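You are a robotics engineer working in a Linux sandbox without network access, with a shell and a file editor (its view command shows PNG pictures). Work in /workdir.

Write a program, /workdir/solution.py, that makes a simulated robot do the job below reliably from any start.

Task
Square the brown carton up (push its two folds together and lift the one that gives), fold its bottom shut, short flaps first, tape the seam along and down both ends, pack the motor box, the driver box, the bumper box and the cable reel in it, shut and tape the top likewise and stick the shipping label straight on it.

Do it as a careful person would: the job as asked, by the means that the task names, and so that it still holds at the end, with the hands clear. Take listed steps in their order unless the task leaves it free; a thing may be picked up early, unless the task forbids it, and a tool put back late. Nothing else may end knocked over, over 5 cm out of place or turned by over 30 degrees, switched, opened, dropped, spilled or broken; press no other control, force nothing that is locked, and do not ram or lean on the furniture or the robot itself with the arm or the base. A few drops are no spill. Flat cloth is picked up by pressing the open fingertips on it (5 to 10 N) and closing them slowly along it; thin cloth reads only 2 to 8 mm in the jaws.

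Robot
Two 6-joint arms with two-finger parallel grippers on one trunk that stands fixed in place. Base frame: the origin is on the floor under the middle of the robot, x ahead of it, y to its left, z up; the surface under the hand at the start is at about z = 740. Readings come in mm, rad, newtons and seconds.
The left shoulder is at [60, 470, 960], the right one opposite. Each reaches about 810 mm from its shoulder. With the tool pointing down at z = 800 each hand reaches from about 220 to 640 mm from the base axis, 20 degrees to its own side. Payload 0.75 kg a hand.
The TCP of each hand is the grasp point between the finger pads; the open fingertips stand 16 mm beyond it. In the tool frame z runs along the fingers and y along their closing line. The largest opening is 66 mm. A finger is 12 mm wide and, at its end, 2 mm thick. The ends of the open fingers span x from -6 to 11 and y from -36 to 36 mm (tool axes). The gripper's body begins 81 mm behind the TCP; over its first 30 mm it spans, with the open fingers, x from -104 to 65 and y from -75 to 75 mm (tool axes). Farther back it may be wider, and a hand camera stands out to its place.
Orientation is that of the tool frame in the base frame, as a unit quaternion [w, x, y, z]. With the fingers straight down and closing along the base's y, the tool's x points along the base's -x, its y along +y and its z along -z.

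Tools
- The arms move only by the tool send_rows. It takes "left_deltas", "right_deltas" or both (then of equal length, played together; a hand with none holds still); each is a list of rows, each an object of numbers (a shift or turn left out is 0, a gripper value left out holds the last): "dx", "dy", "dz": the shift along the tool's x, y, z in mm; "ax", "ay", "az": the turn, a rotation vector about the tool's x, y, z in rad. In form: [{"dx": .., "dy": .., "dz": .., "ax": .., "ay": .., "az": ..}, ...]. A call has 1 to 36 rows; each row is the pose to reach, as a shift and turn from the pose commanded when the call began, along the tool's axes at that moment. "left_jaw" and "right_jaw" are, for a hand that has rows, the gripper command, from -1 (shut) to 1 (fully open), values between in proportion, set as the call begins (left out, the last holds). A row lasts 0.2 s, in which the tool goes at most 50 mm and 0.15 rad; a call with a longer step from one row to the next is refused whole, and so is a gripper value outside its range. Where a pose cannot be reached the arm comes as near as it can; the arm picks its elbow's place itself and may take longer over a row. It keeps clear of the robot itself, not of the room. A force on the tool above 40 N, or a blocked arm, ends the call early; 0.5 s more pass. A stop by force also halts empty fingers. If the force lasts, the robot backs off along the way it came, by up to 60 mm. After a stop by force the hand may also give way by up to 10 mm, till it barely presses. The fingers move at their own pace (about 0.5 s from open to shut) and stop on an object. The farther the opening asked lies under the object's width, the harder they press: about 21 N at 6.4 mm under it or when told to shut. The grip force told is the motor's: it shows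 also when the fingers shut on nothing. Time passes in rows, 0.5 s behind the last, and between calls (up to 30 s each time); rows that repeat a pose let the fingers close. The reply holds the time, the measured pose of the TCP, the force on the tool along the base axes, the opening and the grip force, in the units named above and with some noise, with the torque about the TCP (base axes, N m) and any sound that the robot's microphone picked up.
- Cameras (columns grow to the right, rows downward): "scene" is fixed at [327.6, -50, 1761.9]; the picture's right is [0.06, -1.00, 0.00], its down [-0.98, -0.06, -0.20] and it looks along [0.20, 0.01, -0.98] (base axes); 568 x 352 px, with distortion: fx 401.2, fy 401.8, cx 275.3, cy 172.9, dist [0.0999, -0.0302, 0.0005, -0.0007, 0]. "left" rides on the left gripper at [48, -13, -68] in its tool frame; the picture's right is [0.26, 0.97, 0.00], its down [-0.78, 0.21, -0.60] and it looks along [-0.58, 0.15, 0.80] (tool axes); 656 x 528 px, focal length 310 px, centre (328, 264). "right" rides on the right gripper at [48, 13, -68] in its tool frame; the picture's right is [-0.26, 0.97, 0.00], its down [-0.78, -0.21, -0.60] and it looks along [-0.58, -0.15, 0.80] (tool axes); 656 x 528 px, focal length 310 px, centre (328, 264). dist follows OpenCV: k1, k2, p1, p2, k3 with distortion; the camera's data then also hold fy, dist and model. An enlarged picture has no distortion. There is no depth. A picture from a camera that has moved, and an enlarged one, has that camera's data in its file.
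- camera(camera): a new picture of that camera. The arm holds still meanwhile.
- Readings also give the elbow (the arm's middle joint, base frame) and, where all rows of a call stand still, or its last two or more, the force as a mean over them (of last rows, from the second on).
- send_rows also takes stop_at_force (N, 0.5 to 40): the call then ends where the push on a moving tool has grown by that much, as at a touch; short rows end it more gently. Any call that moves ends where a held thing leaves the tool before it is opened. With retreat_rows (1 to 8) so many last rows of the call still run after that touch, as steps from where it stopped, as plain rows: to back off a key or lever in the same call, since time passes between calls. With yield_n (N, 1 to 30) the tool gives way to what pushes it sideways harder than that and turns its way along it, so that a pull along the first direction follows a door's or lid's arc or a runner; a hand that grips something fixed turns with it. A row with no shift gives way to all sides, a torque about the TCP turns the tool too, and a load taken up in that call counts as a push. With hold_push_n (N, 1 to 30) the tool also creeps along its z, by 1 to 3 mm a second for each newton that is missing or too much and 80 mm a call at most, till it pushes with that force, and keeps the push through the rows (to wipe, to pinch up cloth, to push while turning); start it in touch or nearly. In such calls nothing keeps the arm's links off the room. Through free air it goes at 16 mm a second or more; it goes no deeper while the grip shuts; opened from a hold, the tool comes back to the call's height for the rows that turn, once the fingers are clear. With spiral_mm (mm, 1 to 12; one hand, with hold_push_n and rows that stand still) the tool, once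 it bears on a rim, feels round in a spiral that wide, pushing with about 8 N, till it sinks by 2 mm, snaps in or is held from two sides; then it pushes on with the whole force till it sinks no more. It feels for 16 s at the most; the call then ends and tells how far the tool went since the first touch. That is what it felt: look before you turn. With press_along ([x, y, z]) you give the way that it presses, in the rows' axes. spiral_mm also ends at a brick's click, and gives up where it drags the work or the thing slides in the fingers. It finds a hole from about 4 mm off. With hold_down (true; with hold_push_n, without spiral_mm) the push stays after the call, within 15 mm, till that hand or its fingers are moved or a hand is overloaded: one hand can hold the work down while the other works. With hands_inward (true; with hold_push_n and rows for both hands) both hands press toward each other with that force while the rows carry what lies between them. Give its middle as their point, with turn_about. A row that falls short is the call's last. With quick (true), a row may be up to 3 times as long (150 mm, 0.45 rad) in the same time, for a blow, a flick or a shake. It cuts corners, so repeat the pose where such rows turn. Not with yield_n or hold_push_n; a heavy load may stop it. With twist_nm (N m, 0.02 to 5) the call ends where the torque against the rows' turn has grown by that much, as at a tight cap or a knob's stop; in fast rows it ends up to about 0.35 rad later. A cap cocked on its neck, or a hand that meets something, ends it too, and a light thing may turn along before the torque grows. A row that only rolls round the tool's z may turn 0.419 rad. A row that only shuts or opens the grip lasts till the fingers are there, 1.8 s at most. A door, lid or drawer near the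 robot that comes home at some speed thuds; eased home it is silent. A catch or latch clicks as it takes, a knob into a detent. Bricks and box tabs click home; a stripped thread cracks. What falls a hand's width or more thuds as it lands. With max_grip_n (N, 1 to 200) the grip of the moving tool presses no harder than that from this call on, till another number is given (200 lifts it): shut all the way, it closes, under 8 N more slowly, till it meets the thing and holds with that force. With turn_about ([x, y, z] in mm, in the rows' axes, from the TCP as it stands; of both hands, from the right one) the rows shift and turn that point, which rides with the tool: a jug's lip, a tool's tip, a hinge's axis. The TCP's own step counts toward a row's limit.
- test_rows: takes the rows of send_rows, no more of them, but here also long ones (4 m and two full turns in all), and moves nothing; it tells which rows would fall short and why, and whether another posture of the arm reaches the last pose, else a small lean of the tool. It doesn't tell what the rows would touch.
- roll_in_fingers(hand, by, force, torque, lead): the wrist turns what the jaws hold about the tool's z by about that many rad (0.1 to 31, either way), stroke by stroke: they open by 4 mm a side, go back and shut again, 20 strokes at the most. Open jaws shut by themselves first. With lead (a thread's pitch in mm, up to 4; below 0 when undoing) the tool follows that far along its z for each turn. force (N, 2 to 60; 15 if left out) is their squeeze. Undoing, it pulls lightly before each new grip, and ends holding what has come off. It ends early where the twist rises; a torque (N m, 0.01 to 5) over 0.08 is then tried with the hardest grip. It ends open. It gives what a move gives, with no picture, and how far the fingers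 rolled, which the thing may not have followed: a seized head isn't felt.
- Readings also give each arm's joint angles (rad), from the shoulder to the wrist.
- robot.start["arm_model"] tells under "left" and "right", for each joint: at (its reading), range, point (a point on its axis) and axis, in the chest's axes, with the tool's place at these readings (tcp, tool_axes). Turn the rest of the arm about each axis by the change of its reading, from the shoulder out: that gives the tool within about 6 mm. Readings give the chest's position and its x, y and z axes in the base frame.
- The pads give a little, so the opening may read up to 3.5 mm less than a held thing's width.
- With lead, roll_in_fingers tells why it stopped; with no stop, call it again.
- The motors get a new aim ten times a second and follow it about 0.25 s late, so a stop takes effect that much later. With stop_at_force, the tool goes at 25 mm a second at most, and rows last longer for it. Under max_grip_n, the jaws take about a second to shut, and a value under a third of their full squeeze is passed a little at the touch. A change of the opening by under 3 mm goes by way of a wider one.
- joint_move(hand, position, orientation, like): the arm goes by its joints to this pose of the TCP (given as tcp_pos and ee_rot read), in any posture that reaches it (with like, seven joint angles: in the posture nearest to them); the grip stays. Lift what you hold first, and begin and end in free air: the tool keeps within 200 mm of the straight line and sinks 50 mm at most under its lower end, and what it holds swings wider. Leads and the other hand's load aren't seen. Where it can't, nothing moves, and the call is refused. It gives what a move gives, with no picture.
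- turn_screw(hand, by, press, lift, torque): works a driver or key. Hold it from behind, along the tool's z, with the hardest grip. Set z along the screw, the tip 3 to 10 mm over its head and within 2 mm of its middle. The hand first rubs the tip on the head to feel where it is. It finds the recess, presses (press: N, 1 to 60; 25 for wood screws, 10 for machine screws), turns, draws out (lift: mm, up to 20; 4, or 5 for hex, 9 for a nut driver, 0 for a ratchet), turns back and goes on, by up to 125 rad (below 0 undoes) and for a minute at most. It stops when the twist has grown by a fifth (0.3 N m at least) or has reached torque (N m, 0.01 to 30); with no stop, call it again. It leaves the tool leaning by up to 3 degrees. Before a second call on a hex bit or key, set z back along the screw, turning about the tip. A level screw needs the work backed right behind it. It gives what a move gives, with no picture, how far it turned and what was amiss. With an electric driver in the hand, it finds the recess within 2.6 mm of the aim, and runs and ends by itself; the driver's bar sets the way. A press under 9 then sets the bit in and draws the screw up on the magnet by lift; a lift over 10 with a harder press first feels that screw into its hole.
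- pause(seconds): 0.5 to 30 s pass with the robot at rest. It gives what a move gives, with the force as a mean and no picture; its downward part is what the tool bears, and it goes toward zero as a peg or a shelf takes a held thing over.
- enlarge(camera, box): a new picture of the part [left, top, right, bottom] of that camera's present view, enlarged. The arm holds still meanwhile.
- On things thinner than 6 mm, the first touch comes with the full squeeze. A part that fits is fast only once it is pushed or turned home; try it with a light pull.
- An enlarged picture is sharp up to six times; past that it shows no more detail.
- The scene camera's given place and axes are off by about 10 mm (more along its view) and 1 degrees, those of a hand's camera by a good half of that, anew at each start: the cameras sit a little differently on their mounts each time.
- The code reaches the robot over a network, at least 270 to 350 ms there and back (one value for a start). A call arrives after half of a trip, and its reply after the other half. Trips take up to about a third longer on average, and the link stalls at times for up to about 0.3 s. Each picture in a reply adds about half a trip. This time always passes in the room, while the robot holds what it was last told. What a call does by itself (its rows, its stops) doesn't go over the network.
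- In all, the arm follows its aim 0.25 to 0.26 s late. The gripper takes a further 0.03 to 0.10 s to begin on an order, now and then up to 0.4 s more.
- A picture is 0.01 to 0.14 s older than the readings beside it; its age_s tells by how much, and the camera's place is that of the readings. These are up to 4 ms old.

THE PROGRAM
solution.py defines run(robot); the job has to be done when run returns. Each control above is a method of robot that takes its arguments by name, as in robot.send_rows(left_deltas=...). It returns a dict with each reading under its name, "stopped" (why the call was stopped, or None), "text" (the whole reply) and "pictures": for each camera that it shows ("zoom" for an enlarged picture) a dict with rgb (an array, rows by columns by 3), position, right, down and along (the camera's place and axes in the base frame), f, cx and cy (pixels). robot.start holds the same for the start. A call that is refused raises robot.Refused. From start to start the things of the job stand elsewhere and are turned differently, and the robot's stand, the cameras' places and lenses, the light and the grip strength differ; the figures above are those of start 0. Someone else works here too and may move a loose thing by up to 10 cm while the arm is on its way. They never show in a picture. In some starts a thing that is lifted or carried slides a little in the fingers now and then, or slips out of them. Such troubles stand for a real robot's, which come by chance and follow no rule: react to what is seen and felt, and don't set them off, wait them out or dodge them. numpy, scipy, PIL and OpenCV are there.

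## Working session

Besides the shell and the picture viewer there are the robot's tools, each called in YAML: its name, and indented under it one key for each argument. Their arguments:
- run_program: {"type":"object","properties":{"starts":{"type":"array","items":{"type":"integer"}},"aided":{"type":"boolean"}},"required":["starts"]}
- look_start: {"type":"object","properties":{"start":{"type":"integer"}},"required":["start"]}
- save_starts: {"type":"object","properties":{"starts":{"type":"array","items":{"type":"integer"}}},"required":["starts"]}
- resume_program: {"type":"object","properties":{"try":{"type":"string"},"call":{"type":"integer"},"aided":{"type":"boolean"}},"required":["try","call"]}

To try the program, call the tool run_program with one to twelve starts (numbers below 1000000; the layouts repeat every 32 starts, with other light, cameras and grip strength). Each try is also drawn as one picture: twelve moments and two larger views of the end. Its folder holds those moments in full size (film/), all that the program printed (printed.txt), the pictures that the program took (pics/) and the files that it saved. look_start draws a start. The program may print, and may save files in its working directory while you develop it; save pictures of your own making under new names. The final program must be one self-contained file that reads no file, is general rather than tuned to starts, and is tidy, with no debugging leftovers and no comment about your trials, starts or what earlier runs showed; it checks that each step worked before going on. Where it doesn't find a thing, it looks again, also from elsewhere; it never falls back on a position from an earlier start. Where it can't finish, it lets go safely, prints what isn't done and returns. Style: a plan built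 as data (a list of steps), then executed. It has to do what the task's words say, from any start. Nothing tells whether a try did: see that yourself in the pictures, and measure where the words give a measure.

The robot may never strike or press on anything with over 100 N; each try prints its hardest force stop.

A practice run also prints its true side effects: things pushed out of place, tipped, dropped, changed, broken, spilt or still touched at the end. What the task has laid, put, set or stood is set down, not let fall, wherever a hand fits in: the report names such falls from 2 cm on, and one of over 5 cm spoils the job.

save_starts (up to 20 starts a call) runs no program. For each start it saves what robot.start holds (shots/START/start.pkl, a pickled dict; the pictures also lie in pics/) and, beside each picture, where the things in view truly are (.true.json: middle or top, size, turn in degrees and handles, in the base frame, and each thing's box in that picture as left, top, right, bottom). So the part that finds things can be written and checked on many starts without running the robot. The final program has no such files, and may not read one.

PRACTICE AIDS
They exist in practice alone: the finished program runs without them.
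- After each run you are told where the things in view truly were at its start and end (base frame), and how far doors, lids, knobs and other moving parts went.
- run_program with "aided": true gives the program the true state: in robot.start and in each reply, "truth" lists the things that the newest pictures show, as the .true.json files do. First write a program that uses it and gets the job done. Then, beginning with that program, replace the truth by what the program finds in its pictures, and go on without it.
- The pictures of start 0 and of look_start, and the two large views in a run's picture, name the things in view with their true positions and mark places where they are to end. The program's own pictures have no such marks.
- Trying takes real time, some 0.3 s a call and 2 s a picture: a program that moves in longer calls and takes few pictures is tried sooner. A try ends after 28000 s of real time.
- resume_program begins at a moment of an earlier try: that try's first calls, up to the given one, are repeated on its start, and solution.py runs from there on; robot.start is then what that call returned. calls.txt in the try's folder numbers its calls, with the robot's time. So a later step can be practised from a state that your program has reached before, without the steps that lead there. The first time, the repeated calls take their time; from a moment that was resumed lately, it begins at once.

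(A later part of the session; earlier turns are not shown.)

```bash
cd /workdir; ls; wc -l src/*.py dev/*.py
```

```text
__pycache__
dev
pics
runs
shots
solution.py
src
start0
tools
v
   112 src/a_core.py
   134 src/b_shapes.py
   156 src/c_arm.py
   251 src/d_sight.py
   134 src/e_rig.py
   133 src/f_bench.py
   207 src/g_poses.py
   439 src/h_steps.py
    54 src/i_plan.py
    71 dev/coll.py
   121 dev/dbg.py
   132 dev/dbg_old.py
    52 dev/exp.py
    13 dev/fithid.py
    31 dev/fitservo.py
    29 dev/lay.py
   191 dev/lib.py
    44 dev/off.py
   485 dev/old_all.py
   341 dev/old_core.py
     1 dev/stubs.py
  3131 total
```

```bash
cd /workdir; cat src/a_core.py src/b_shapes.py src/c_arm.py
```

```text
import itertools
import re
from collections import namedtuple
from copy import copy
from functools import lru_cache

import cv2
import numpy as np
from scipy.spatial.transform import Rotation

# ---------------------------------------------------------------- geometry (mm; angles in degrees unless named q)

X, Y, Z = np.eye(3)
inv, norm = np.linalg.inv, np.linalg.norm


def vec(*values):
    return np.array(values, float)


def unit(v):
    return np.asarray(v, float) / norm(v)


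def sin(degrees):
    return np.sin(np.radians(degrees))


def cos(degrees):
    return np.cos(np.radians(degrees))


def heading(v):
    return np.degrees(np.arctan2(v[1], v[0]))


def wrap(degrees, period=360):
    return (degrees + period / 2) % period - period / 2


def rot(axis, degrees):
    return Rotation.from_rotvec(unit(axis) * np.radians(degrees)).as_matrix()


def frame(z, x=None, y=None):
    """Rotation with this z axis, and with its x or y axis as near as can be to the one given."""
    z = unit(z)
    x = np.cross(y, z) if x is None else x - z * np.dot(x, z)
    return np.column_stack([unit(x), np.cross(z, unit(x)), z])


def pose(position=(0, 0, 0), rotation=np.eye(3)):
    matrix = np.eye(4)
    matrix[:3, :3], matrix[:3, 3] = rotation, position
    return matrix


def flat_pose(x, y, z, yaw):
    return pose((x, y, z), rot(Z, yaw))


def small_pose(six):
    return pose(six[:3], Rotation.from_rotvec(six[3:]).as_matrix())


def apply(matrix, points):
    return np.asarray(points, float) @ matrix[:3, :3].T + matrix[:3, 3]


def raised(matrix, height):
    return pose(height * Z) @ matrix


def backed(matrix, distance):
    return matrix @ pose(-distance * Z)


def between(a, b, t):
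    turn = Rotation.from_matrix(a[:3, :3].T @ b[:3, :3]).as_rotvec()
    return pose((1 - t) * a[:3, 3] + t * b[:3, 3], a[:3, :3] @ Rotation.from_rotvec(t * turn).as_matrix())


def gap(a, b):
    """Distance and angle between two poses."""
    cosine = (np.trace(a[:3, :3].T @ b[:3, :3]) - 1) / 2
    return norm(a[:3, 3] - b[:3, 3]), np.degrees(np.arccos(np.clip(cosine, -1, 1)))


def rx(q):
    c, s = np.cos(q), np.sin(q)
    return np.array([[1, 0, 0], [0, c, -s], [0, s, c]])


def ry(q):
    c, s = np.cos(q), np.sin(q)
    return np.array([[c, 0, s], [0, 1, 0], [-s, 0, c]])


def rz(q):
    c, s = np.cos(q), np.sin(q)
    return np.array([[c, -s, 0], [s, c, 0], [0, 0, 1]])


class Trouble(Exception):
    """A step did not go as it should."""


def expect(condition, complaint):
    if not condition:
        raise Trouble(complaint)


# ---------------------------------------------------------------- the shapes of things

Solid = namedtuple('Solid', 'place half sides')  # a prism: a block with 4 sides, a drum with more
TABLE = 740.0


def block(x, y, z, place=np.eye(4)):
    low, high = np.array([x, y, z], float).T
    return Solid(place @ pose((low + high) / 2), np.abs(high - low) / 2, 4)


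def drum(x, y, radius, z):
    return block((x - radius, x + radius), (y - radius, y + radius), z)._replace(sides=32)


def moved(place, solids):
    return [solid._replace(place=place @ solid.place) for solid in solids]


@lru_cache
def unit_prism(sides):
    """Corners, face normals and edges (two corners and two faces each, the upright ones last)."""
    k = np.arange(sides)
    after, angles = (k + 1) % sides, 360 * k / sides
    ring = np.column_stack([cos(angles - 180 / sides), sin(angles - 180 / sides), 0 * k]) / cos(180 / sides)
    normals = np.vstack([np.column_stack([cos(angles), sin(angles), 0 * k]), -Z, Z])
    edges = np.hstack([[k, after, k, 0 * k + sides], [k + sides, after + sides, k, 0 * k + sides + 1],
                       [after, after + sides, k, after]])
    return np.vstack([ring - Z, ring + Z]), normals, edges


def corners(solid):
    return apply(solid.place, unit_prism(solid.sides)[0] * solid.half)


def cloud(solids, spacing=25):
    """Points that fill these solids."""
    points = []
    for solid in solids:
        lattice = np.stack(np.meshgrid(*(np.linspace(-1, 1, 2 + int(2 * half / spacing)) for half in solid.half)), -1)
        lattice = lattice.reshape(-1, 3)
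        if solid.sides > 4:
            lattice[:, :2] /= np.maximum(1, norm(lattice[:, :2], axis=1, keepdims=True))
        points.append(apply(solid.place, lattice * solid.half))
    return np.vstack(points)


def within(solid, points):
    return (points - solid.place[:3, 3]) @ solid.place[:3, :3]


def clearance(points, solids):
    """The least distance from these points to these solids; below 0 where one is inside."""
    least = np.inf
    for solid in solids:
        local = within(solid, points)
        out = np.abs(local) - solid.half
        if solid.sides > 4:
            out = np.column_stack([np.hypot(local[:, 0], local[:, 1]) - solid.half[0], out[:, 2]])
        least = min(least, np.min(norm(np.maximum(out, 0), axis=1) + np.minimum(out.max(1), 0)))
    return least


def carton_shape(walls, *flaps):
    """x runs to the short wall that lies uppermost in the flat carton, y to the long one that does, z to the top.

    walls is 0 when flat and 90 when square; the flaps (bottom, then top; each at +x, +y, -x, -y) are shut at 90.
    """
    across, outward = vec(-cos(walls), sin(walls), 0), vec(sin(walls), cos(walls), 0)
    solids = []
    for side, (middle, out) in enumerate([(110 * X, outward), (75 * across, Y), (-110 * X, -outward), (-75 * across, -Y)]):
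        wall = pose(middle + 2 * out, np.column_stack([out, vec(-out[1], out[0], 0), Z]))
        length, height = (110, 48) if side % 2 else (75, 44)
        solids.append(block((-2, 2), (-length, length), (-height, height), wall))
        for end, angle in zip((-1, 1), flaps[side::4]):
            hinge = wall @ pose(end * height * Z, ry(-end * np.radians(angle)))
            solids.append(block((-2, 2), (3 - length, length - 3), (0, end * 76), hinge))
    return solids


def lying(walls):
    """The carton's place when it lies on a long wall: from the table under that wall's middle, with its top along x."""
    return pose((0, -75 * cos(walls), 4 + 75 * sin(walls)), np.column_stack([Y, Z, X]))


ROLLER = vec(104, -60.5, 2)


def gun_shape():
    """From the middle of the roll, x runs toward the nose and z along the roll's axis."""
    return [drum(0, 0, 53.7, (-22, 26)), drum(0, 0, 36.7, (0, 26.4)), block((-188.5, -59.5), (-36.5, -16), (-13, 14)),
            drum(*ROLLER[:2], 12, (-24, 28))]


def box_shape(length, width, height):
    return [block((-length / 2, length / 2), (-width / 2, width / 2), (-height / 2, height / 2))]


def reel_shape(length, width, height):
    top = height / 2
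    return [drum(0, 0, width / 2, (top - 1.5, top)), drum(0, 0, width / 2, (-top, 1.5 - top)),
            drum(0, 0, length / 2 - 5, (1.5 - top, top - 1.5))]


def label_shape():
    """x runs along the label, away from the end that stands over the feeder's edge."""
    return box_shape(114, 76, 0.2)


def feeder_shape():
    """With the label on it, and in the label's frame."""
    return label_shape() + [block((-24, 84), (-59, 59), (-75.5, -1.5))]


def leaflet_shape(length):
    """From the middle of its foot, it leans back along x."""
    return [block((0, length), (-205, 205), (-2, 0), pose(6 * Z, rot(Y, -60)))]


class Thing:
    """Something on the table: its colours, its shape, and its place and form as last seen."""

    def __init__(self, name, colours, shape, form=(), height=0, yaws=range(-90, 90, 10)):
        self.name, self.colours, self.shape, self.form = name, colours.split(), shape, vec(*form)
        self.place, self.yaws = pose((500, 0, TABLE + height)), yaws

    @property
    def middle(self):
        return self.place[:3, 3]

    def solids(self):
        return moved(self.place, self.shape(*self.form))


# ---------------------------------------------------------------- the arms

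HANDS = ('left', 'right')
UPPER_ARM, FOREARM, HAND_LENGTH = 305.9, 300.0, 199.8
ELBOW_CRANK = np.arctan2(60, 300)
WRIST_TO_TOOL = np.array([[0, 0, 1.0], [0, 1, 0], [-1, 0, 0]])
Q_MIN = vec(-3.054, -1.815, 0.035, -3.054, -1.833, -3.054)
Q_MAX = vec(3.054, 1.222, 3.107, 3.054, 2.199, 3.054)
STIFFNESS = vec(80, 250, 210, 80, 45, 11) * 1000  # N mm per rad
TIP = 16.0  # how far the fingertips stand beyond the TCP
OPEN = 66.0


def lean(azimuth, tilt):
    """A direction that is tilted from straight down toward an azimuth."""
    return vec(cos(azimuth) * sin(tilt), sin(azimuth) * sin(tilt), -cos(tilt))


def attitude(azimuth=0, tilt=0, spin=0):
    """The fingers straight down, spun about the vertical, then tilted toward an azimuth."""
    return rot(vec(sin(azimuth), -cos(azimuth), 0), tilt) @ rot(Z, spin) @ frame(-Z, y=Y)


def tip(point, rotation, spot=(0, 0, TIP)):
    """The tool pose that has a spot of the fingers, by default their very end, at this point."""
    return pose(point, rotation) @ pose(-vec(*spot))


@lru_cache
def fingers(width):
    """Points on the edges of either finger, in the tool frame."""
    return [np.array([(3.5 + x * breadth, side * (width / 2 + y * depth), z)
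                      for z, breadth, depth in ((TIP, 6, 2), (-7, 14, 12), (-30, 22, 22), (-52, 30, 32), (-70, 30, 32))
                      for x in (-1, 1) for y in (0, 1)]) for side in (1, -1)]


class Arm:
    """Kinematics of one arm, with the errors of its joints' zeros, its sag and its friction."""

    def __init__(self, name):
        self.name = name
        self.side = 1 if name == 'left' else -1
        self.shoulder = vec(60, 470 * self.side, 960)
        self.q_error, self.base_error = np.zeros(6), np.zeros(3)
        sight = frame(vec(-0.58, 0.15 * self.side, 0.80), x=vec(0.26 * self.side, 0.97, 0))
        self.mount = self.told_mount = pose((48, -13 * self.side, -68), sight)
        self.body = [block((-20, 20), (-76, 76), (-96, -70)), block((-45, 26), (-32, 32), (-220, -96)),
                     block((36, 65), vec(-14, 14) - 13 * self.side, (-94, -68)), block((-112, -45), (-22, 22), (-140, -97))]
        self.body_points = cloud(self.body)
        self.hold(None)
        self.goal = self.q_goal = self.sent = None  # pose wanted, readings wanted, pose last commanded
        self.rub = np.zeros(6)  # the way that each joint last moved
        self.push = np.zeros(3)
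        self.contact = np.zeros(3)  # where in the tool frame a push acts
        self.adrift = False  # the pose last commanded is known only roughly

    def hold(self, thing, grip=np.eye(4), weight=0):
        """Note what the hand holds, the tool's pose in that thing's frame, and how many newtons of it the hand bears."""
        self.thing, self.grip, self.weight = thing, grip, weight

    def chain(self, q):
        """Tool pose, joint axes and points on them, as the robot reckons them from its readings."""
        s = -self.side
        waist = rz(s * q[0])
        elbow = self.shoulder + waist @ ry(q[1] + ELBOW_CRANK)[:, 2] * UPPER_ARM
        fore = waist @ ry(q[1] + q[2] - np.pi / 2)
        wrist = elbow + fore[:, 0] * FOREARM
        rolled = fore @ rx(s * q[3])
        hand = rolled @ ry(q[4]) @ rx(s * q[5])
        axes = np.array([s * Z, waist[:, 1], waist[:, 1], s * fore[:, 0], rolled[:, 1], s * hand[:, 0]])
        points = np.array([self.shoulder, self.shoulder, elbow, wrist, wrist, wrist])
        return pose(wrist + hand[:, 0] * HAND_LENGTH, hand @ WRIST_TO_TOOL), axes, points

    def true_pose(self, q):
        return pose(self.base_error) @ self.chain(q + self.q_error)[0]

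    def swept(self, targets, width):
        """Points all over the hand, and what it holds, at these poses."""
        held = [cloud(moved(inv(self.grip), self.thing.shape(*self.thing.form)))] if self.thing else []
        points = np.vstack([self.body_points, *fingers(width), *held])
        return np.vstack([apply(target, points) for target in targets])

    def solids(self, q):
        """The hand without its fingers, the forearm and the upper arm."""
        tool, _, points = self.chain(q + self.q_error)
        links = [block((-32, 32), (-32, 32), (-20, norm(b - a) + 20), pose(a, frame(b - a, x=Z + X / 100)))
                 for a, b in (points[2:4], points[1:3])]
        return moved(pose(self.base_error), moved(tool, self.body) + links)

    def wrist(self, target):
        return target[:3, 3] - target[:3, 2] * HAND_LENGTH - self.base_error - self.shoulder

    def postures(self, target):
        """Joint readings at which the tool truly has this pose, as far as the arm reaches: wrist bent down, then up."""
        s, wrist = -self.side, self.wrist(target)
        reach = np.clip(norm(wrist), 100, UPPER_ARM + FOREARM - 2)
        waist = np.arctan2(wrist[1], wrist[0])
        q1 = (np.arctan2(np.hypot(*wrist[:2]), wrist[2]) - ELBOW_CRANK
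              - np.arccos((UPPER_ARM ** 2 + reach ** 2 - FOREARM ** 2) / (2 * UPPER_ARM * reach)))
        q2 = ELBOW_CRANK + np.arccos((reach ** 2 - UPPER_ARM ** 2 - FOREARM ** 2) / (2 * UPPER_ARM * FOREARM))
        rest = (rz(waist) @ ry(q1 + q2 - np.pi / 2)).T @ target[:3, :3] @ WRIST_TO_TOOL.T
        bend = np.arccos(np.clip(rest[0, 0], -1, 1))
        return [vec(s * waist, q1, q2, s * np.arctan2(k * rest[1, 0], -k * rest[2, 0]), k * bend,
                    s * np.arctan2(k * rest[0, 1], k * rest[0, 2])) - self.q_error for k in (1, -1)]

    def solve(self, target, near=None):
        options = self.postures(target)
        if near is None:
            return options[int(abs(options[0][3]) > 2.6)]
        return min(options, key=lambda q: np.abs(q - near).sum())

    def margin(self, target):
        """Roughly how many mm a pose is from full stretch, from a joint's end and from a straight wrist."""
        slack = UPPER_ARM + FOREARM - 12 - norm(self.wrist(target))
        q = self.solve(target)
        ends = np.minimum(q - Q_MIN, Q_MAX - q) - vec(0.05, 0.03, 0.03, 0.1, 0.1, 0.05)
        return min(slack, 150 * ends.min(), 100 * (abs(q[4]) - 0.15))

    def aloft(self, target, level):
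        """The pose with its wrist raised to a level, and drawn in as far as it has to be."""
        wrist = self.wrist(target)
        rise = max(0, level - self.shoulder[2] - wrist[2])
        span = np.sqrt(max(norm(wrist), 580) ** 2 - (wrist[2] + rise) ** 2)
        return pose((*wrist[:2] * min(0, span / norm(wrist[:2]) - 1), rise)) @ target

    def sweep(self, first, last):
        """Poses, one row apart, that lead from one posture to another with all joints turning evenly."""
        count = 1 + int(np.abs(last - first).max() / 0.2)
        while True:
            poses = [self.true_pose(q) for q in np.linspace(first, last, count + 1)]
            excess = max(np.max(np.divide(gap(a, b), (40, 7))) for a, b in zip(poses, poses[1:]))
            if excess <= 1:
                return poses
            count = int(count * excess) + 1

    def looking(self, eye, target, spin=0):
        """The pose that has the hand's camera at eye, with the target in the part of its picture that is free."""
        free = self.mount[:3, 2] - 0.35 * self.mount[:3, 1]
        rotation = frame(np.subtract(target, eye), x=-vec(cos(spin), sin(spin), 0)) @ frame(free, x=X).T
        return tip(eye, rotation, self.mount[:3, 3])

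    def command(self, q, push):
        """The pose to command so that the joints come to q and the tool exerts this force."""
        self.rub = np.clip(self.rub + (q - self.q_goal) / 0.004, -1, 1)
        self.q_goal = q
        tool, axes, points = self.chain(q)
        upper, fore, along, across = (axes @ np.cross(v, -Z) for v in (
            unit(points[2] - points[1]), unit(points[3] - points[2]), tool[:3, 2], tool[:3, 0]))
        sag = (vec(0, 17, 0, 0, 0, 0) * upper + vec(0, 12.3, 9.9, 0, 0, 0) * fore
               + vec(0, 3, 3.6, 10.5, 6.8, 0) * along + vec(0, -1.3, 1.5, -1.6, -2.5, 0) * across) / 1000
        sag -= self.weight * np.cross(axes, (tool @ inv(self.grip))[:3, 3] - points)[:, 2] / STIFFNESS
        effort = np.cross(axes, apply(tool, self.contact) - points) @ push / STIFFNESS - sag
        friction = vec(4.6, 3.6, 6.3, 5, 3.8, 7.4) / 1000 + vec(0, 0.48, 0.45, 0, 0, 0) * np.abs(effort)
        return self.chain(q + effort + friction * self.rub)[0]
```

```bash
cd /workdir; cat src/d_sight.py src/e_rig.py
```

```text
# ---------------------------------------------------------------- pictures

# Logarithms of red over green, blue over green and brightness, less those of the table.
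COLOURS = dict(table=(0, 0, -0.1), brown=(0.12, -0.11, -0.5), white=(-0.08, 0.19, 0.1), pink=(0.24, 0.28, -0.3),
               blue=(-0.55, 0.7, -0.7), red=(0.9, 0.08, -1.1), orange=(0.36, -0.55, -0.6), green=(-0.7, 0, -0.7),
               dark=(-0.1, 0.22, -1.5))


def sample(image, pixels, outside=None):
    """The image's values at a table of pixels."""
    border = dict(borderMode=cv2.BORDER_REPLICATE) if outside is None else dict(borderValue=(outside,) * 3)
    return cv2.remap(np.float32(image), np.float32(np.clip(pixels, -9, 9999)), None, cv2.INTER_LINEAR, **border)


def painted(shape, point_sets):
    """A mask of the convex hulls of these sets of pixels."""
    mask = np.zeros(shape, np.uint8)
    for points in point_sets:
        cv2.fillConvexPoly(mask, cv2.convexHull(np.int32(np.clip(points, -3e4, 3e4) * 8)), 1, shift=3)
    return mask


def grown(mask, pixels):
    return cv2.dilate(np.uint8(mask), np.ones((2 * pixels + 1,) * 2, np.uint8))


class View:
    """A picture, the lens and place of the camera that took it, and how the arms stood."""

    def __init__(self, camera, picture, q, widths):
        self.camera, self.q, self.widths = camera, q, widths
        self.place = self.told = pose(picture['position'], frame(vec(*picture['along']), x=vec(*picture['right'])))
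        self.focal = vec(picture['f'], picture.get('fy') or picture['f'])
        self.centre = vec(picture['cx'], picture['cy']) - 0.5
        self.dist = None if picture.get('dist') is None else vec(*picture['dist'])
        red, green, blue = cv2.split(np.log(cv2.GaussianBlur(np.float32(picture['rgb']), (0, 0), 0.8) + 4))
        self.tones, self.shape = np.dstack([red - green, blue - green, green]), green.shape
        self.shades = np.sqrt(cv2.GaussianBlur(np.float32(picture['rgb']), (0, 0), 0.7) / 128)
        self.colours = self.dim = self.hidden = None

    def distort(self, plain):
        if self.dist is None:
            return plain
        k1, k2, p1, p2, k3 = self.dist
        x, y = plain[..., 0], plain[..., 1]
        r = np.minimum(x * x + y * y, 2)
        gain = 1 + r * (k1 + r * (k2 + r * k3))
        return np.stack([x * gain + 2 * p1 * x * y + p2 * (r + 2 * x * x),
                         y * gain + 2 * p2 * x * y + p1 * (r + 2 * y * y)], -1)

    def pixels(self, points):
        local = (points - self.place[:3, 3]) @ self.place[:3, :3]
        return self.centre + self.focal * self.distort(local[..., :2] / np.maximum(local[..., 2:], 1.0))

    def tones_at(self, points):
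        tones = sample(self.tones, self.pixels(points)[None], np.nan)[0]
        return tones[np.isfinite(tones[:, 0])]

    def sort_colours(self, table):
        """Name each pixel's colour. The exposure changes, so the table's brightness is brought up to date."""
        bare = norm(self.tones[..., :2] - table[:2], axis=2) < 0.04
        if bare.mean() > 0.03:
            table[2] = np.percentile(self.tones[bare, 2], 65)
        self.dim = self.tones[..., 2] < table[2] - 0.9
        weighed = np.float32((self.tones - table) * (1, 0.8, 0.15))
        self.colours = np.argmin([np.square(weighed - np.float32(vec(*colour) * (1, 0.8, 0.15))).sum(2)
                                  for colour in COLOURS.values()], 0)

    def coloured(self, *names):
        return np.isin(self.colours, [list(COLOURS).index(name) for name in names])

    def mask_out(self, parts):
        ahead = [part for part in parts if np.median((part - self.place[:3, 3]) @ self.place[:3, 2]) > 20]
        body = painted(self.shape, map(self.pixels, ahead))
        black = np.uint8(self.coloured('dark') | (self.camera in HANDS) & self.dim) & grown(body, 30)
        black = cv2.morphologyEx(black, cv2.MORPH_OPEN, np.ones((5, 5), np.uint8)) | 1 - grown(1 - body, 10)
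        self.hidden = grown(cv2.morphologyEx(black, cv2.MORPH_CLOSE, np.ones((9, 9), np.uint8)), 3)

    def on_level(self, points, z):
        """Where the lines of sight through these points meet a level plane."""
        eye = self.place[:3, 3]
        return eye + (points - eye) * ((z - eye[2]) / np.minimum(points[..., 2:] - eye[2], -1))


def grid(low, high, step, z):
    x, y = np.meshgrid(np.arange(low[0], high[0], step), np.arange(low[1], high[1], step))
    return np.dstack([x, y, 0 * x + z])


def spot(view, thing, radius, yaws, others=(), table=(-np.inf, np.inf)):
    """Put the thing where, within a radius and turned by one of the yaws, its outline best covers its colours.

    Returns how well it does, up to 1. What other solids cover, or what lies beyond the table, counts for little.
    """
    z, solids = thing.middle[2], thing.solids()
    size = max(norm(view.on_level(corners(solid), z) - thing.middle, axis=1).max() for solid in solids)
    step = max(1.5, size / 50)
    half, rim = int(1.2 * size / step) + 8, 4
    reach = half + int(radius / step)
    points = grid(thing.middle - reach * step, thing.middle + (reach + 0.5) * step, step, z)
    taken = painted(view.shape, [view.pixels(corners(solid)) for solid in others])
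    own = np.where(view.hidden | grown(taken, 2), 0.3, view.coloured(*thing.colours))
    own, best = sample(own, view.pixels(points), 0.3), (-1, thing.place)
    ground = view.on_level(points, TABLE)[..., :2]
    own[np.any((ground < table[0]) | (ground > table[1]), 2)] *= 0.3
    for yaw in yaws:
        turn = flat_pose(*thing.middle, yaw) @ pose(-thing.middle)
        inside = painted((2 * half + 1,) * 2, [(view.on_level(corners(solid), z) - thing.middle)[:, :2] / step + half
                                               for solid in moved(turn, solids)])
        around = grown(inside, rim) - inside
        scores = cv2.matchTemplate(own, np.float32(inside / inside.sum() - around / around.sum()), cv2.TM_CCORR)
        _, score, _, (column, row) = cv2.minMaxLoc(scores)
        if score > best[0]:
            best = score, pose(points[row + half, column + half] - thing.middle) @ turn @ thing.place
    thing.place = best[1]
    return best[0]


def outline(view, solids, others, spacing=7):
    """Points on the edges in view: the solid that each belongs to, its place in it, and the edge's normal in the picture."""
    eye, rows = view.place[:3, 3], []
    for index, solid in enumerate(solids):
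        ends, normals, (a, b, one, other) = unit_prism(solid.sides)
        facing = normals @ (within(solid, eye) / solid.half) > 1
        smooth = (solid.sides > 4) & (other < solid.sides)
        shown = np.where(smooth, facing[one] ^ facing[other], facing[one] | facing[other])
        a, b = ends[a[shown]] * solid.half, ends[b[shown]] * solid.half
        first, last = (ray / norm(ray, axis=1, keepdims=True) for ray in (a - within(solid, eye), b - within(solid, eye)))
        run = np.cumsum(np.append(0, norm(first - last, axis=1) * view.focal[0]))
        edge, share = np.divmod(np.interp(np.arange(spacing / 2, run[-1], spacing), run, np.arange(len(run))), 1)
        a, b = a[np.int32(edge)], b[np.int32(edge)]
        local = a + (b - a) * share[:, None]
        rows.append(np.column_stack([0 * edge + index, local / solid.half, apply(solid.place, local),
                                     apply(solid.place, local + (b - a) / 100)]))
    rows = np.vstack(rows)
    index, points = np.int32(rows[:, 0]), rows[:, 4:7]
    pixels = view.pixels(points)
    along = view.pixels(rows[:, 7:]) - pixels
    keep = np.all((pixels > 3) & (pixels < vec(*view.shape[::-1]) - 4), 1)
    keep[keep] = view.hidden[tuple(np.int32(pixels[keep].T[::-1]))] == 0
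    for number, solid in enumerate([*solids, *others]):
        normals = unit_prism(solid.sides)[1] / (solid.half + 0.3)
        start = within(solid, points) @ normals.T
        slope = normals @ within(solid, eye) - start + 1e-12
        crossing = (1 - start) / slope
        keep &= (index == number) | (np.where(slope < 0, crossing, 0).max(1, initial=0)
                                     > np.where(slope > 0, crossing, 1).min(1, initial=1))
    return index[keep], rows[keep, 1:4], along[keep, ::-1] * (1, -1) / norm(along[keep], axis=1, keepdims=True)


class Edges:
    """The edges that a picture shows within reach of those of a thing: of its colours, or of any kind."""

    def __init__(self, view, thing, reach, by_colour, others):
        solids = thing.solids()
        self.view, self.thing = view, thing
        self.index, self.local, self.normals = outline(view, solids, others)
        self.pixels = view.pixels(self.points(solids))
        self.offsets = self.weights = np.zeros((0, 2 * reach + 1))
        if not len(self.index):
            return
        steps = np.arange(-reach - 4, reach + 5)
        lines = self.pixels[:, None] + self.normals[:, None] * steps[:, None]
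        strip = [lines + self.normals[:, None, ::-1] * (k, -k) for k in (-2.5, -1.2, 0, 1.2, 2.5)]
        if by_colour:
            inside = sample(painted(view.shape, [view.pixels(corners(solid)) for solid in solids]), lines)
            own = cv2.GaussianBlur(np.float32(view.coloured(*thing.colours)), (0, 0), 1.5)
            profile = np.mean([sample(own, line) for line in strip], 0)
            strength = (profile[:, 6:] - profile[:, :-6]) * np.round(inside[:, [reach + 6]] - inside[:, [reach + 2]])
            faint, clear = 0.4, 0.8
        else:
            profile = np.mean([sample(view.shades, line) for line in strip], 0)
            change = profile[:, 4:-2] - profile[:, 2:-4]
            strength = norm(2.5 * change - 1.5 * change.mean(2, keepdims=True), axis=2)
            faint, clear = 0.025, 0.08
        before, here, after = strength[:, :-2], strength[:, 1:-1], strength[:, 2:]
        peak = (here > before) & (here >= after) & (sample(view.hidden, lines[:, 4:-4], 1) == 0)
        self.offsets = steps[4:-4] + peak * (after - before) / np.maximum(4 * here - 2 * before - 2 * after, 1e-6)
        self.weights = peak * np.clip((here - faint) / (clear - faint), 0, 1)

    def points(self, solids):
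        places = np.array([solid.place * [*solid.half, 1] for solid in solids])[self.index]
        return np.einsum('nij,nj->ni', places[:, :3, :3], self.local) + places[:, :3, 3]

    def shifts(self, solids):
        return np.sum((self.view.pixels(self.points(solids)) - self.pixels) * self.normals, 1)


COARSE, FINE = ((14, True), (6, False), (3, False)), ((8, False), (4, False))


def adjust(sightings, change, spread, rounds, others=(), first=None):
    """Find the numbers, likely to lie within spread, with which change() brings the things' edges onto the pictures'.

    Returns the share of the edge points of each sighting (view, thing) that the picture bears out.
    """
    things = list(dict.fromkeys(thing for _, thing in sightings))
    axes = np.diag(spread)[np.asarray(spread) > 0]
    value = np.zeros(len(axes)) if first is None else first / spread

    def shifts(trial):
        change(trial @ axes)
        solids = {thing: thing.solids() for thing in things}
        return np.concatenate([edges.shifts(solids[edges.thing]) for edges in found])

    for reach, by_colour in rounds:
        found = [Edges(view, thing, reach, by_colour,
                       [*others, *(solid for other in things if other is not thing for solid in other.solids())])
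                 for view, thing in sightings]
        offsets, weights = np.vstack([edges.offsets for edges in found]), np.vstack([edges.weights for edges in found])
        slopes = np.column_stack([shifts(value + 1e-4 * axis) * 1e4 for axis in np.eye(len(axes))])
        step = np.zeros(len(axes))
        for blur in np.geomspace(0.6 * reach, max(0.7, reach / 8), 12):
            pull = weights * np.exp(-0.5 * ((offsets - (slopes @ step)[:, None]) / blur) ** 2)
            total = pull.sum(1) + 1e-9
            weighed = slopes.T * (total / (total + 0.2) / (2 + blur ** 2))
            step = np.linalg.solve(weighed @ slopes + np.eye(len(axes)), weighed @ ((pull * offsets).sum(1) / total) - value)
        value += step
        misses = np.abs(offsets - shifts(value)[:, None])
    borne = np.any((weights > 0.2) & (misses < 1.3), 1)
    return [part.sum() / max(len(part), 12) for part in np.split(borne, np.cumsum([len(e.index) for e in found])[:-1])]


def refine(thing, views, spread=(10, 10, 0, 0, 0, 0.1), form_spread=0, rounds=COARSE, others=()):
    """Fit a thing's place (shifts in mm, turns in rad) and form to these pictures."""
    place, form = thing.place, thing.form

    def change(numbers):
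        thing.place = pose(place[:3, 3]) @ small_pose(numbers[:6]) @ pose(rotation=place[:3, :3])
        thing.form = form + numbers[6:]

    return np.mean(adjust([(view, thing) for view in views], change, [*spread, *(0 * form + form_spread)], rounds, others))


def calibrate(rig, sightings, rounds):
    """Fit the errors of the joints' zeros and of the cameras' places, together with the places of the things seen."""
    places = {thing: thing.place for _, thing in sightings}
    views = list(dict.fromkeys(view for view, _ in sightings))

    def change(numbers):
        rig.set_errors(numbers[:36])
        for (thing, place), (x, y, yaw) in zip(places.items(), numbers[36:].reshape(-1, 3)):
            thing.place = flat_pose(*(place[:3, 3] + (x, y, 0)), yaw) @ pose(rotation=place[:3, :3])
        for view, play in zip(views, numbers[-6 * len(views):].reshape(-1, 6)):
            view.place = rig.camera_place(view) @ small_pose(play * (view.camera in HANDS))

    arm = [0.015, 0.005, 0.005, 0.04, 0.04, 0.06, 5, 5, 3, 5, 5, 5, 0.01, 0.01, 0.01]
    spread = arm * 2 + [10, 10, 15, 0.017, 0.017, 0.017] + [40, 40, 5] * len(places) + ([0.4] * 3 + [0.002] * 3) * len(views)
    return adjust(sightings, change, spread, rounds, first=np.pad(rig.errors, (0, len(spread) - 36)))


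# ---------------------------------------------------------------- the robot

def jaw(width):
    return float(np.clip(2 * width / OPEN - 1, -1, 1))


class Rig:
    """The robot, spoken to in true poses."""

    def __init__(self, robot):
        self.robot, self.reading = robot, robot.start
        self.arms = {name: Arm(name) for name in HANDS}
        self.errors, self.scene_error = np.zeros(36), np.eye(4)
        self.table_tones = {}
        self.scene = View('scene', robot.start['pictures']['scene'], None, None)
        for name in HANDS:
            self.adopt(name)

    def call(self, tool, **arguments):
        reply = getattr(self.robot, tool)(**arguments)
        if 'left_tcp_pos' in reply:
            self.reading = reply
        return reply

    def q(self, hand):
        return np.delete(self.reading[hand + '_joint angles'], 2)

    def where(self, hand):
        return self.arms[hand].true_pose(self.q(hand))

    def lag(self, hand):
        return (self.where(hand) - self.arms[hand].goal)[:3, 3]

    def width(self, hand):
        return self.reading[hand + '_width']

    def adopt(self, hand):
        """Take the place that the arm has got to as its goal."""
        arm = self.arms[hand]
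        arm.q_goal, arm.goal, arm.push = self.q(hand), self.where(hand), np.zeros(3)
        arm.sent, arm.adrift = arm.command(arm.q_goal, arm.push), True

    def anchor(self, hand):
        """Command the goal outright, so that the next rows start from a pose that is known."""
        arm = self.arms[hand]
        turn = np.roll(Rotation.from_matrix(arm.sent[:3, :3]).as_quat(), 1)
        self.call('joint_move', hand=hand, position=arm.sent[:3, 3].tolist(), orientation=turn.tolist(),
                  like=np.insert(arm.q_goal, 2, 0).tolist())
        arm.adrift = False

    def move(self, speed=160, turn=32, rest=0, push=None, holding=False, **options):
        """Take left= and right= through their poses in step; push= gives the forces to end with."""
        paths = {hand: options.pop(hand) for hand in HANDS if hand in options}
        paths = {hand: path if isinstance(path, list) else [path] for hand, path in paths.items()}
        legs = max(map(len, paths.values()))
        paths = {hand: [self.arms[hand].goal] + path + path[-1:] * (legs - len(path)) for hand, path in paths.items()}
        rows = []
        for leg in range(legs):
            size = max(np.max(np.divide(gap(*path[leg:leg + 2]), (speed, turn))) for path in paths.values())
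            count = max(1, int(np.ceil(size / 0.2 - 1e-6)))
            rows += [{hand: between(*path[leg:leg + 2], (i + 1) / count) for hand, path in paths.items()}
                     for i in range(count)]
        forces = {hand: np.linspace(self.arms[hand].push, (push or {}).get(hand, np.zeros(3)), min(len(rows), 4) + 1)[1:]
                  for hand in paths}
        rows += rows[-1:] * rest
        first = 0
        while first < len(rows):
            for hand in paths:
                arm = self.arms[hand]
                origin, deltas = inv(arm.sent), []
                for i in range(first, min(first + 36, len(rows))):
                    arm.goal, arm.push = rows[i][hand], forces[hand][min(i, len(forces[hand]) - 1)]
                    wanted = arm.command(arm.solve(arm.goal, arm.q_goal), arm.push)
                    arm.sent = between(arm.sent, wanted, 1 / max(1, *np.divide(gap(arm.sent, wanted), (49, 8.4))))
                    step = origin @ arm.sent
                    values = [*step[:3, 3], *Rotation.from_matrix(step[:3, :3]).as_rotvec()]
                    deltas.append(dict(zip(('dx', 'dy', 'dz', 'ax', 'ay', 'az'), map(float, values))))
                options[hand + '_deltas'] = deltas
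            stopped = self.call('send_rows', **options)['stopped']
            if stopped:
                for hand in paths:
                    self.adopt(hand)
                if holding or 'held thing' not in stopped:
                    raise Trouble(f'a move was stopped: {stopped}')
            first += max(1, int(re.search(r'\d+|$', stopped).group() or 36)) if stopped else 36

    def jaws(self, rest=2, **options):
        """Set the openings of left= and right=, in mm."""
        for hand in HANDS:
            if hand in options:
                options[hand + '_jaw'] = jaw(options[hand])
                options[hand] = self.arms[hand].goal
        self.move(rest=rest, push={hand: arm.push for hand, arm in self.arms.items()}, **options)

    def set_errors(self, errors):
        self.errors, self.scene_error = errors, small_pose(errors[30:])
        for arm, own in zip(self.arms.values(), errors[:30].reshape(2, 15)):
            arm.q_error, arm.base_error, arm.mount = own[:6], own[6:9], arm.told_mount @ small_pose(own[9:])
            arm.goal = arm.true_pose(arm.q_goal)

    def camera_place(self, view):
        if view.camera == 'scene':
            return view.told @ self.scene_error
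        arm = self.arms[view.camera]
        return arm.true_pose(view.q[view.camera]) @ arm.mount

    def develop(self, view):
        """Work out where a picture was taken, what colours it shows and what the robot hides in it."""
        view.place = self.camera_place(view)
        if view.camera in self.table_tones:
            view.sort_colours(self.table_tones[view.camera])
            parts = []
            for hand, arm in self.arms.items():
                parts += [apply(arm.true_pose(view.q[hand]), finger) for finger in fingers(view.widths[hand])]
                parts += [corners(solid) for solid in arm.solids(view.q[hand]) if hand != view.camera]
            view.mask_out(parts)
        return view

    def view(self, camera, box=None):
        if box is None:
            picture = self.call('camera', camera=camera)['pictures'][camera]
        else:
            picture = self.call('enlarge', camera=camera, box=[int(v) for v in box])['pictures']['zoom']
        return self.develop(View(camera, picture, {hand: self.q(hand) for hand in HANDS},
                                 {hand: self.width(hand) for hand in HANDS}))

    def close_up(self, points, rim):
        """An enlarged scene picture that shows these points and about rim mm around them."""
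        self.scene.place = self.camera_place(self.scene)
        pixels, whole = self.scene.pixels(points), vec(*self.scene.shape[::-1])
        size = whole * np.clip(np.max((np.ptp(pixels, axis=0) + 0.8 * rim) / whole), 1 / 6, 1)
        corner = np.clip((pixels.min(0) + pixels.max(0) - size) / 2, 0, whole - size)
        return self.view('scene', [*corner, *(corner + size)])
```

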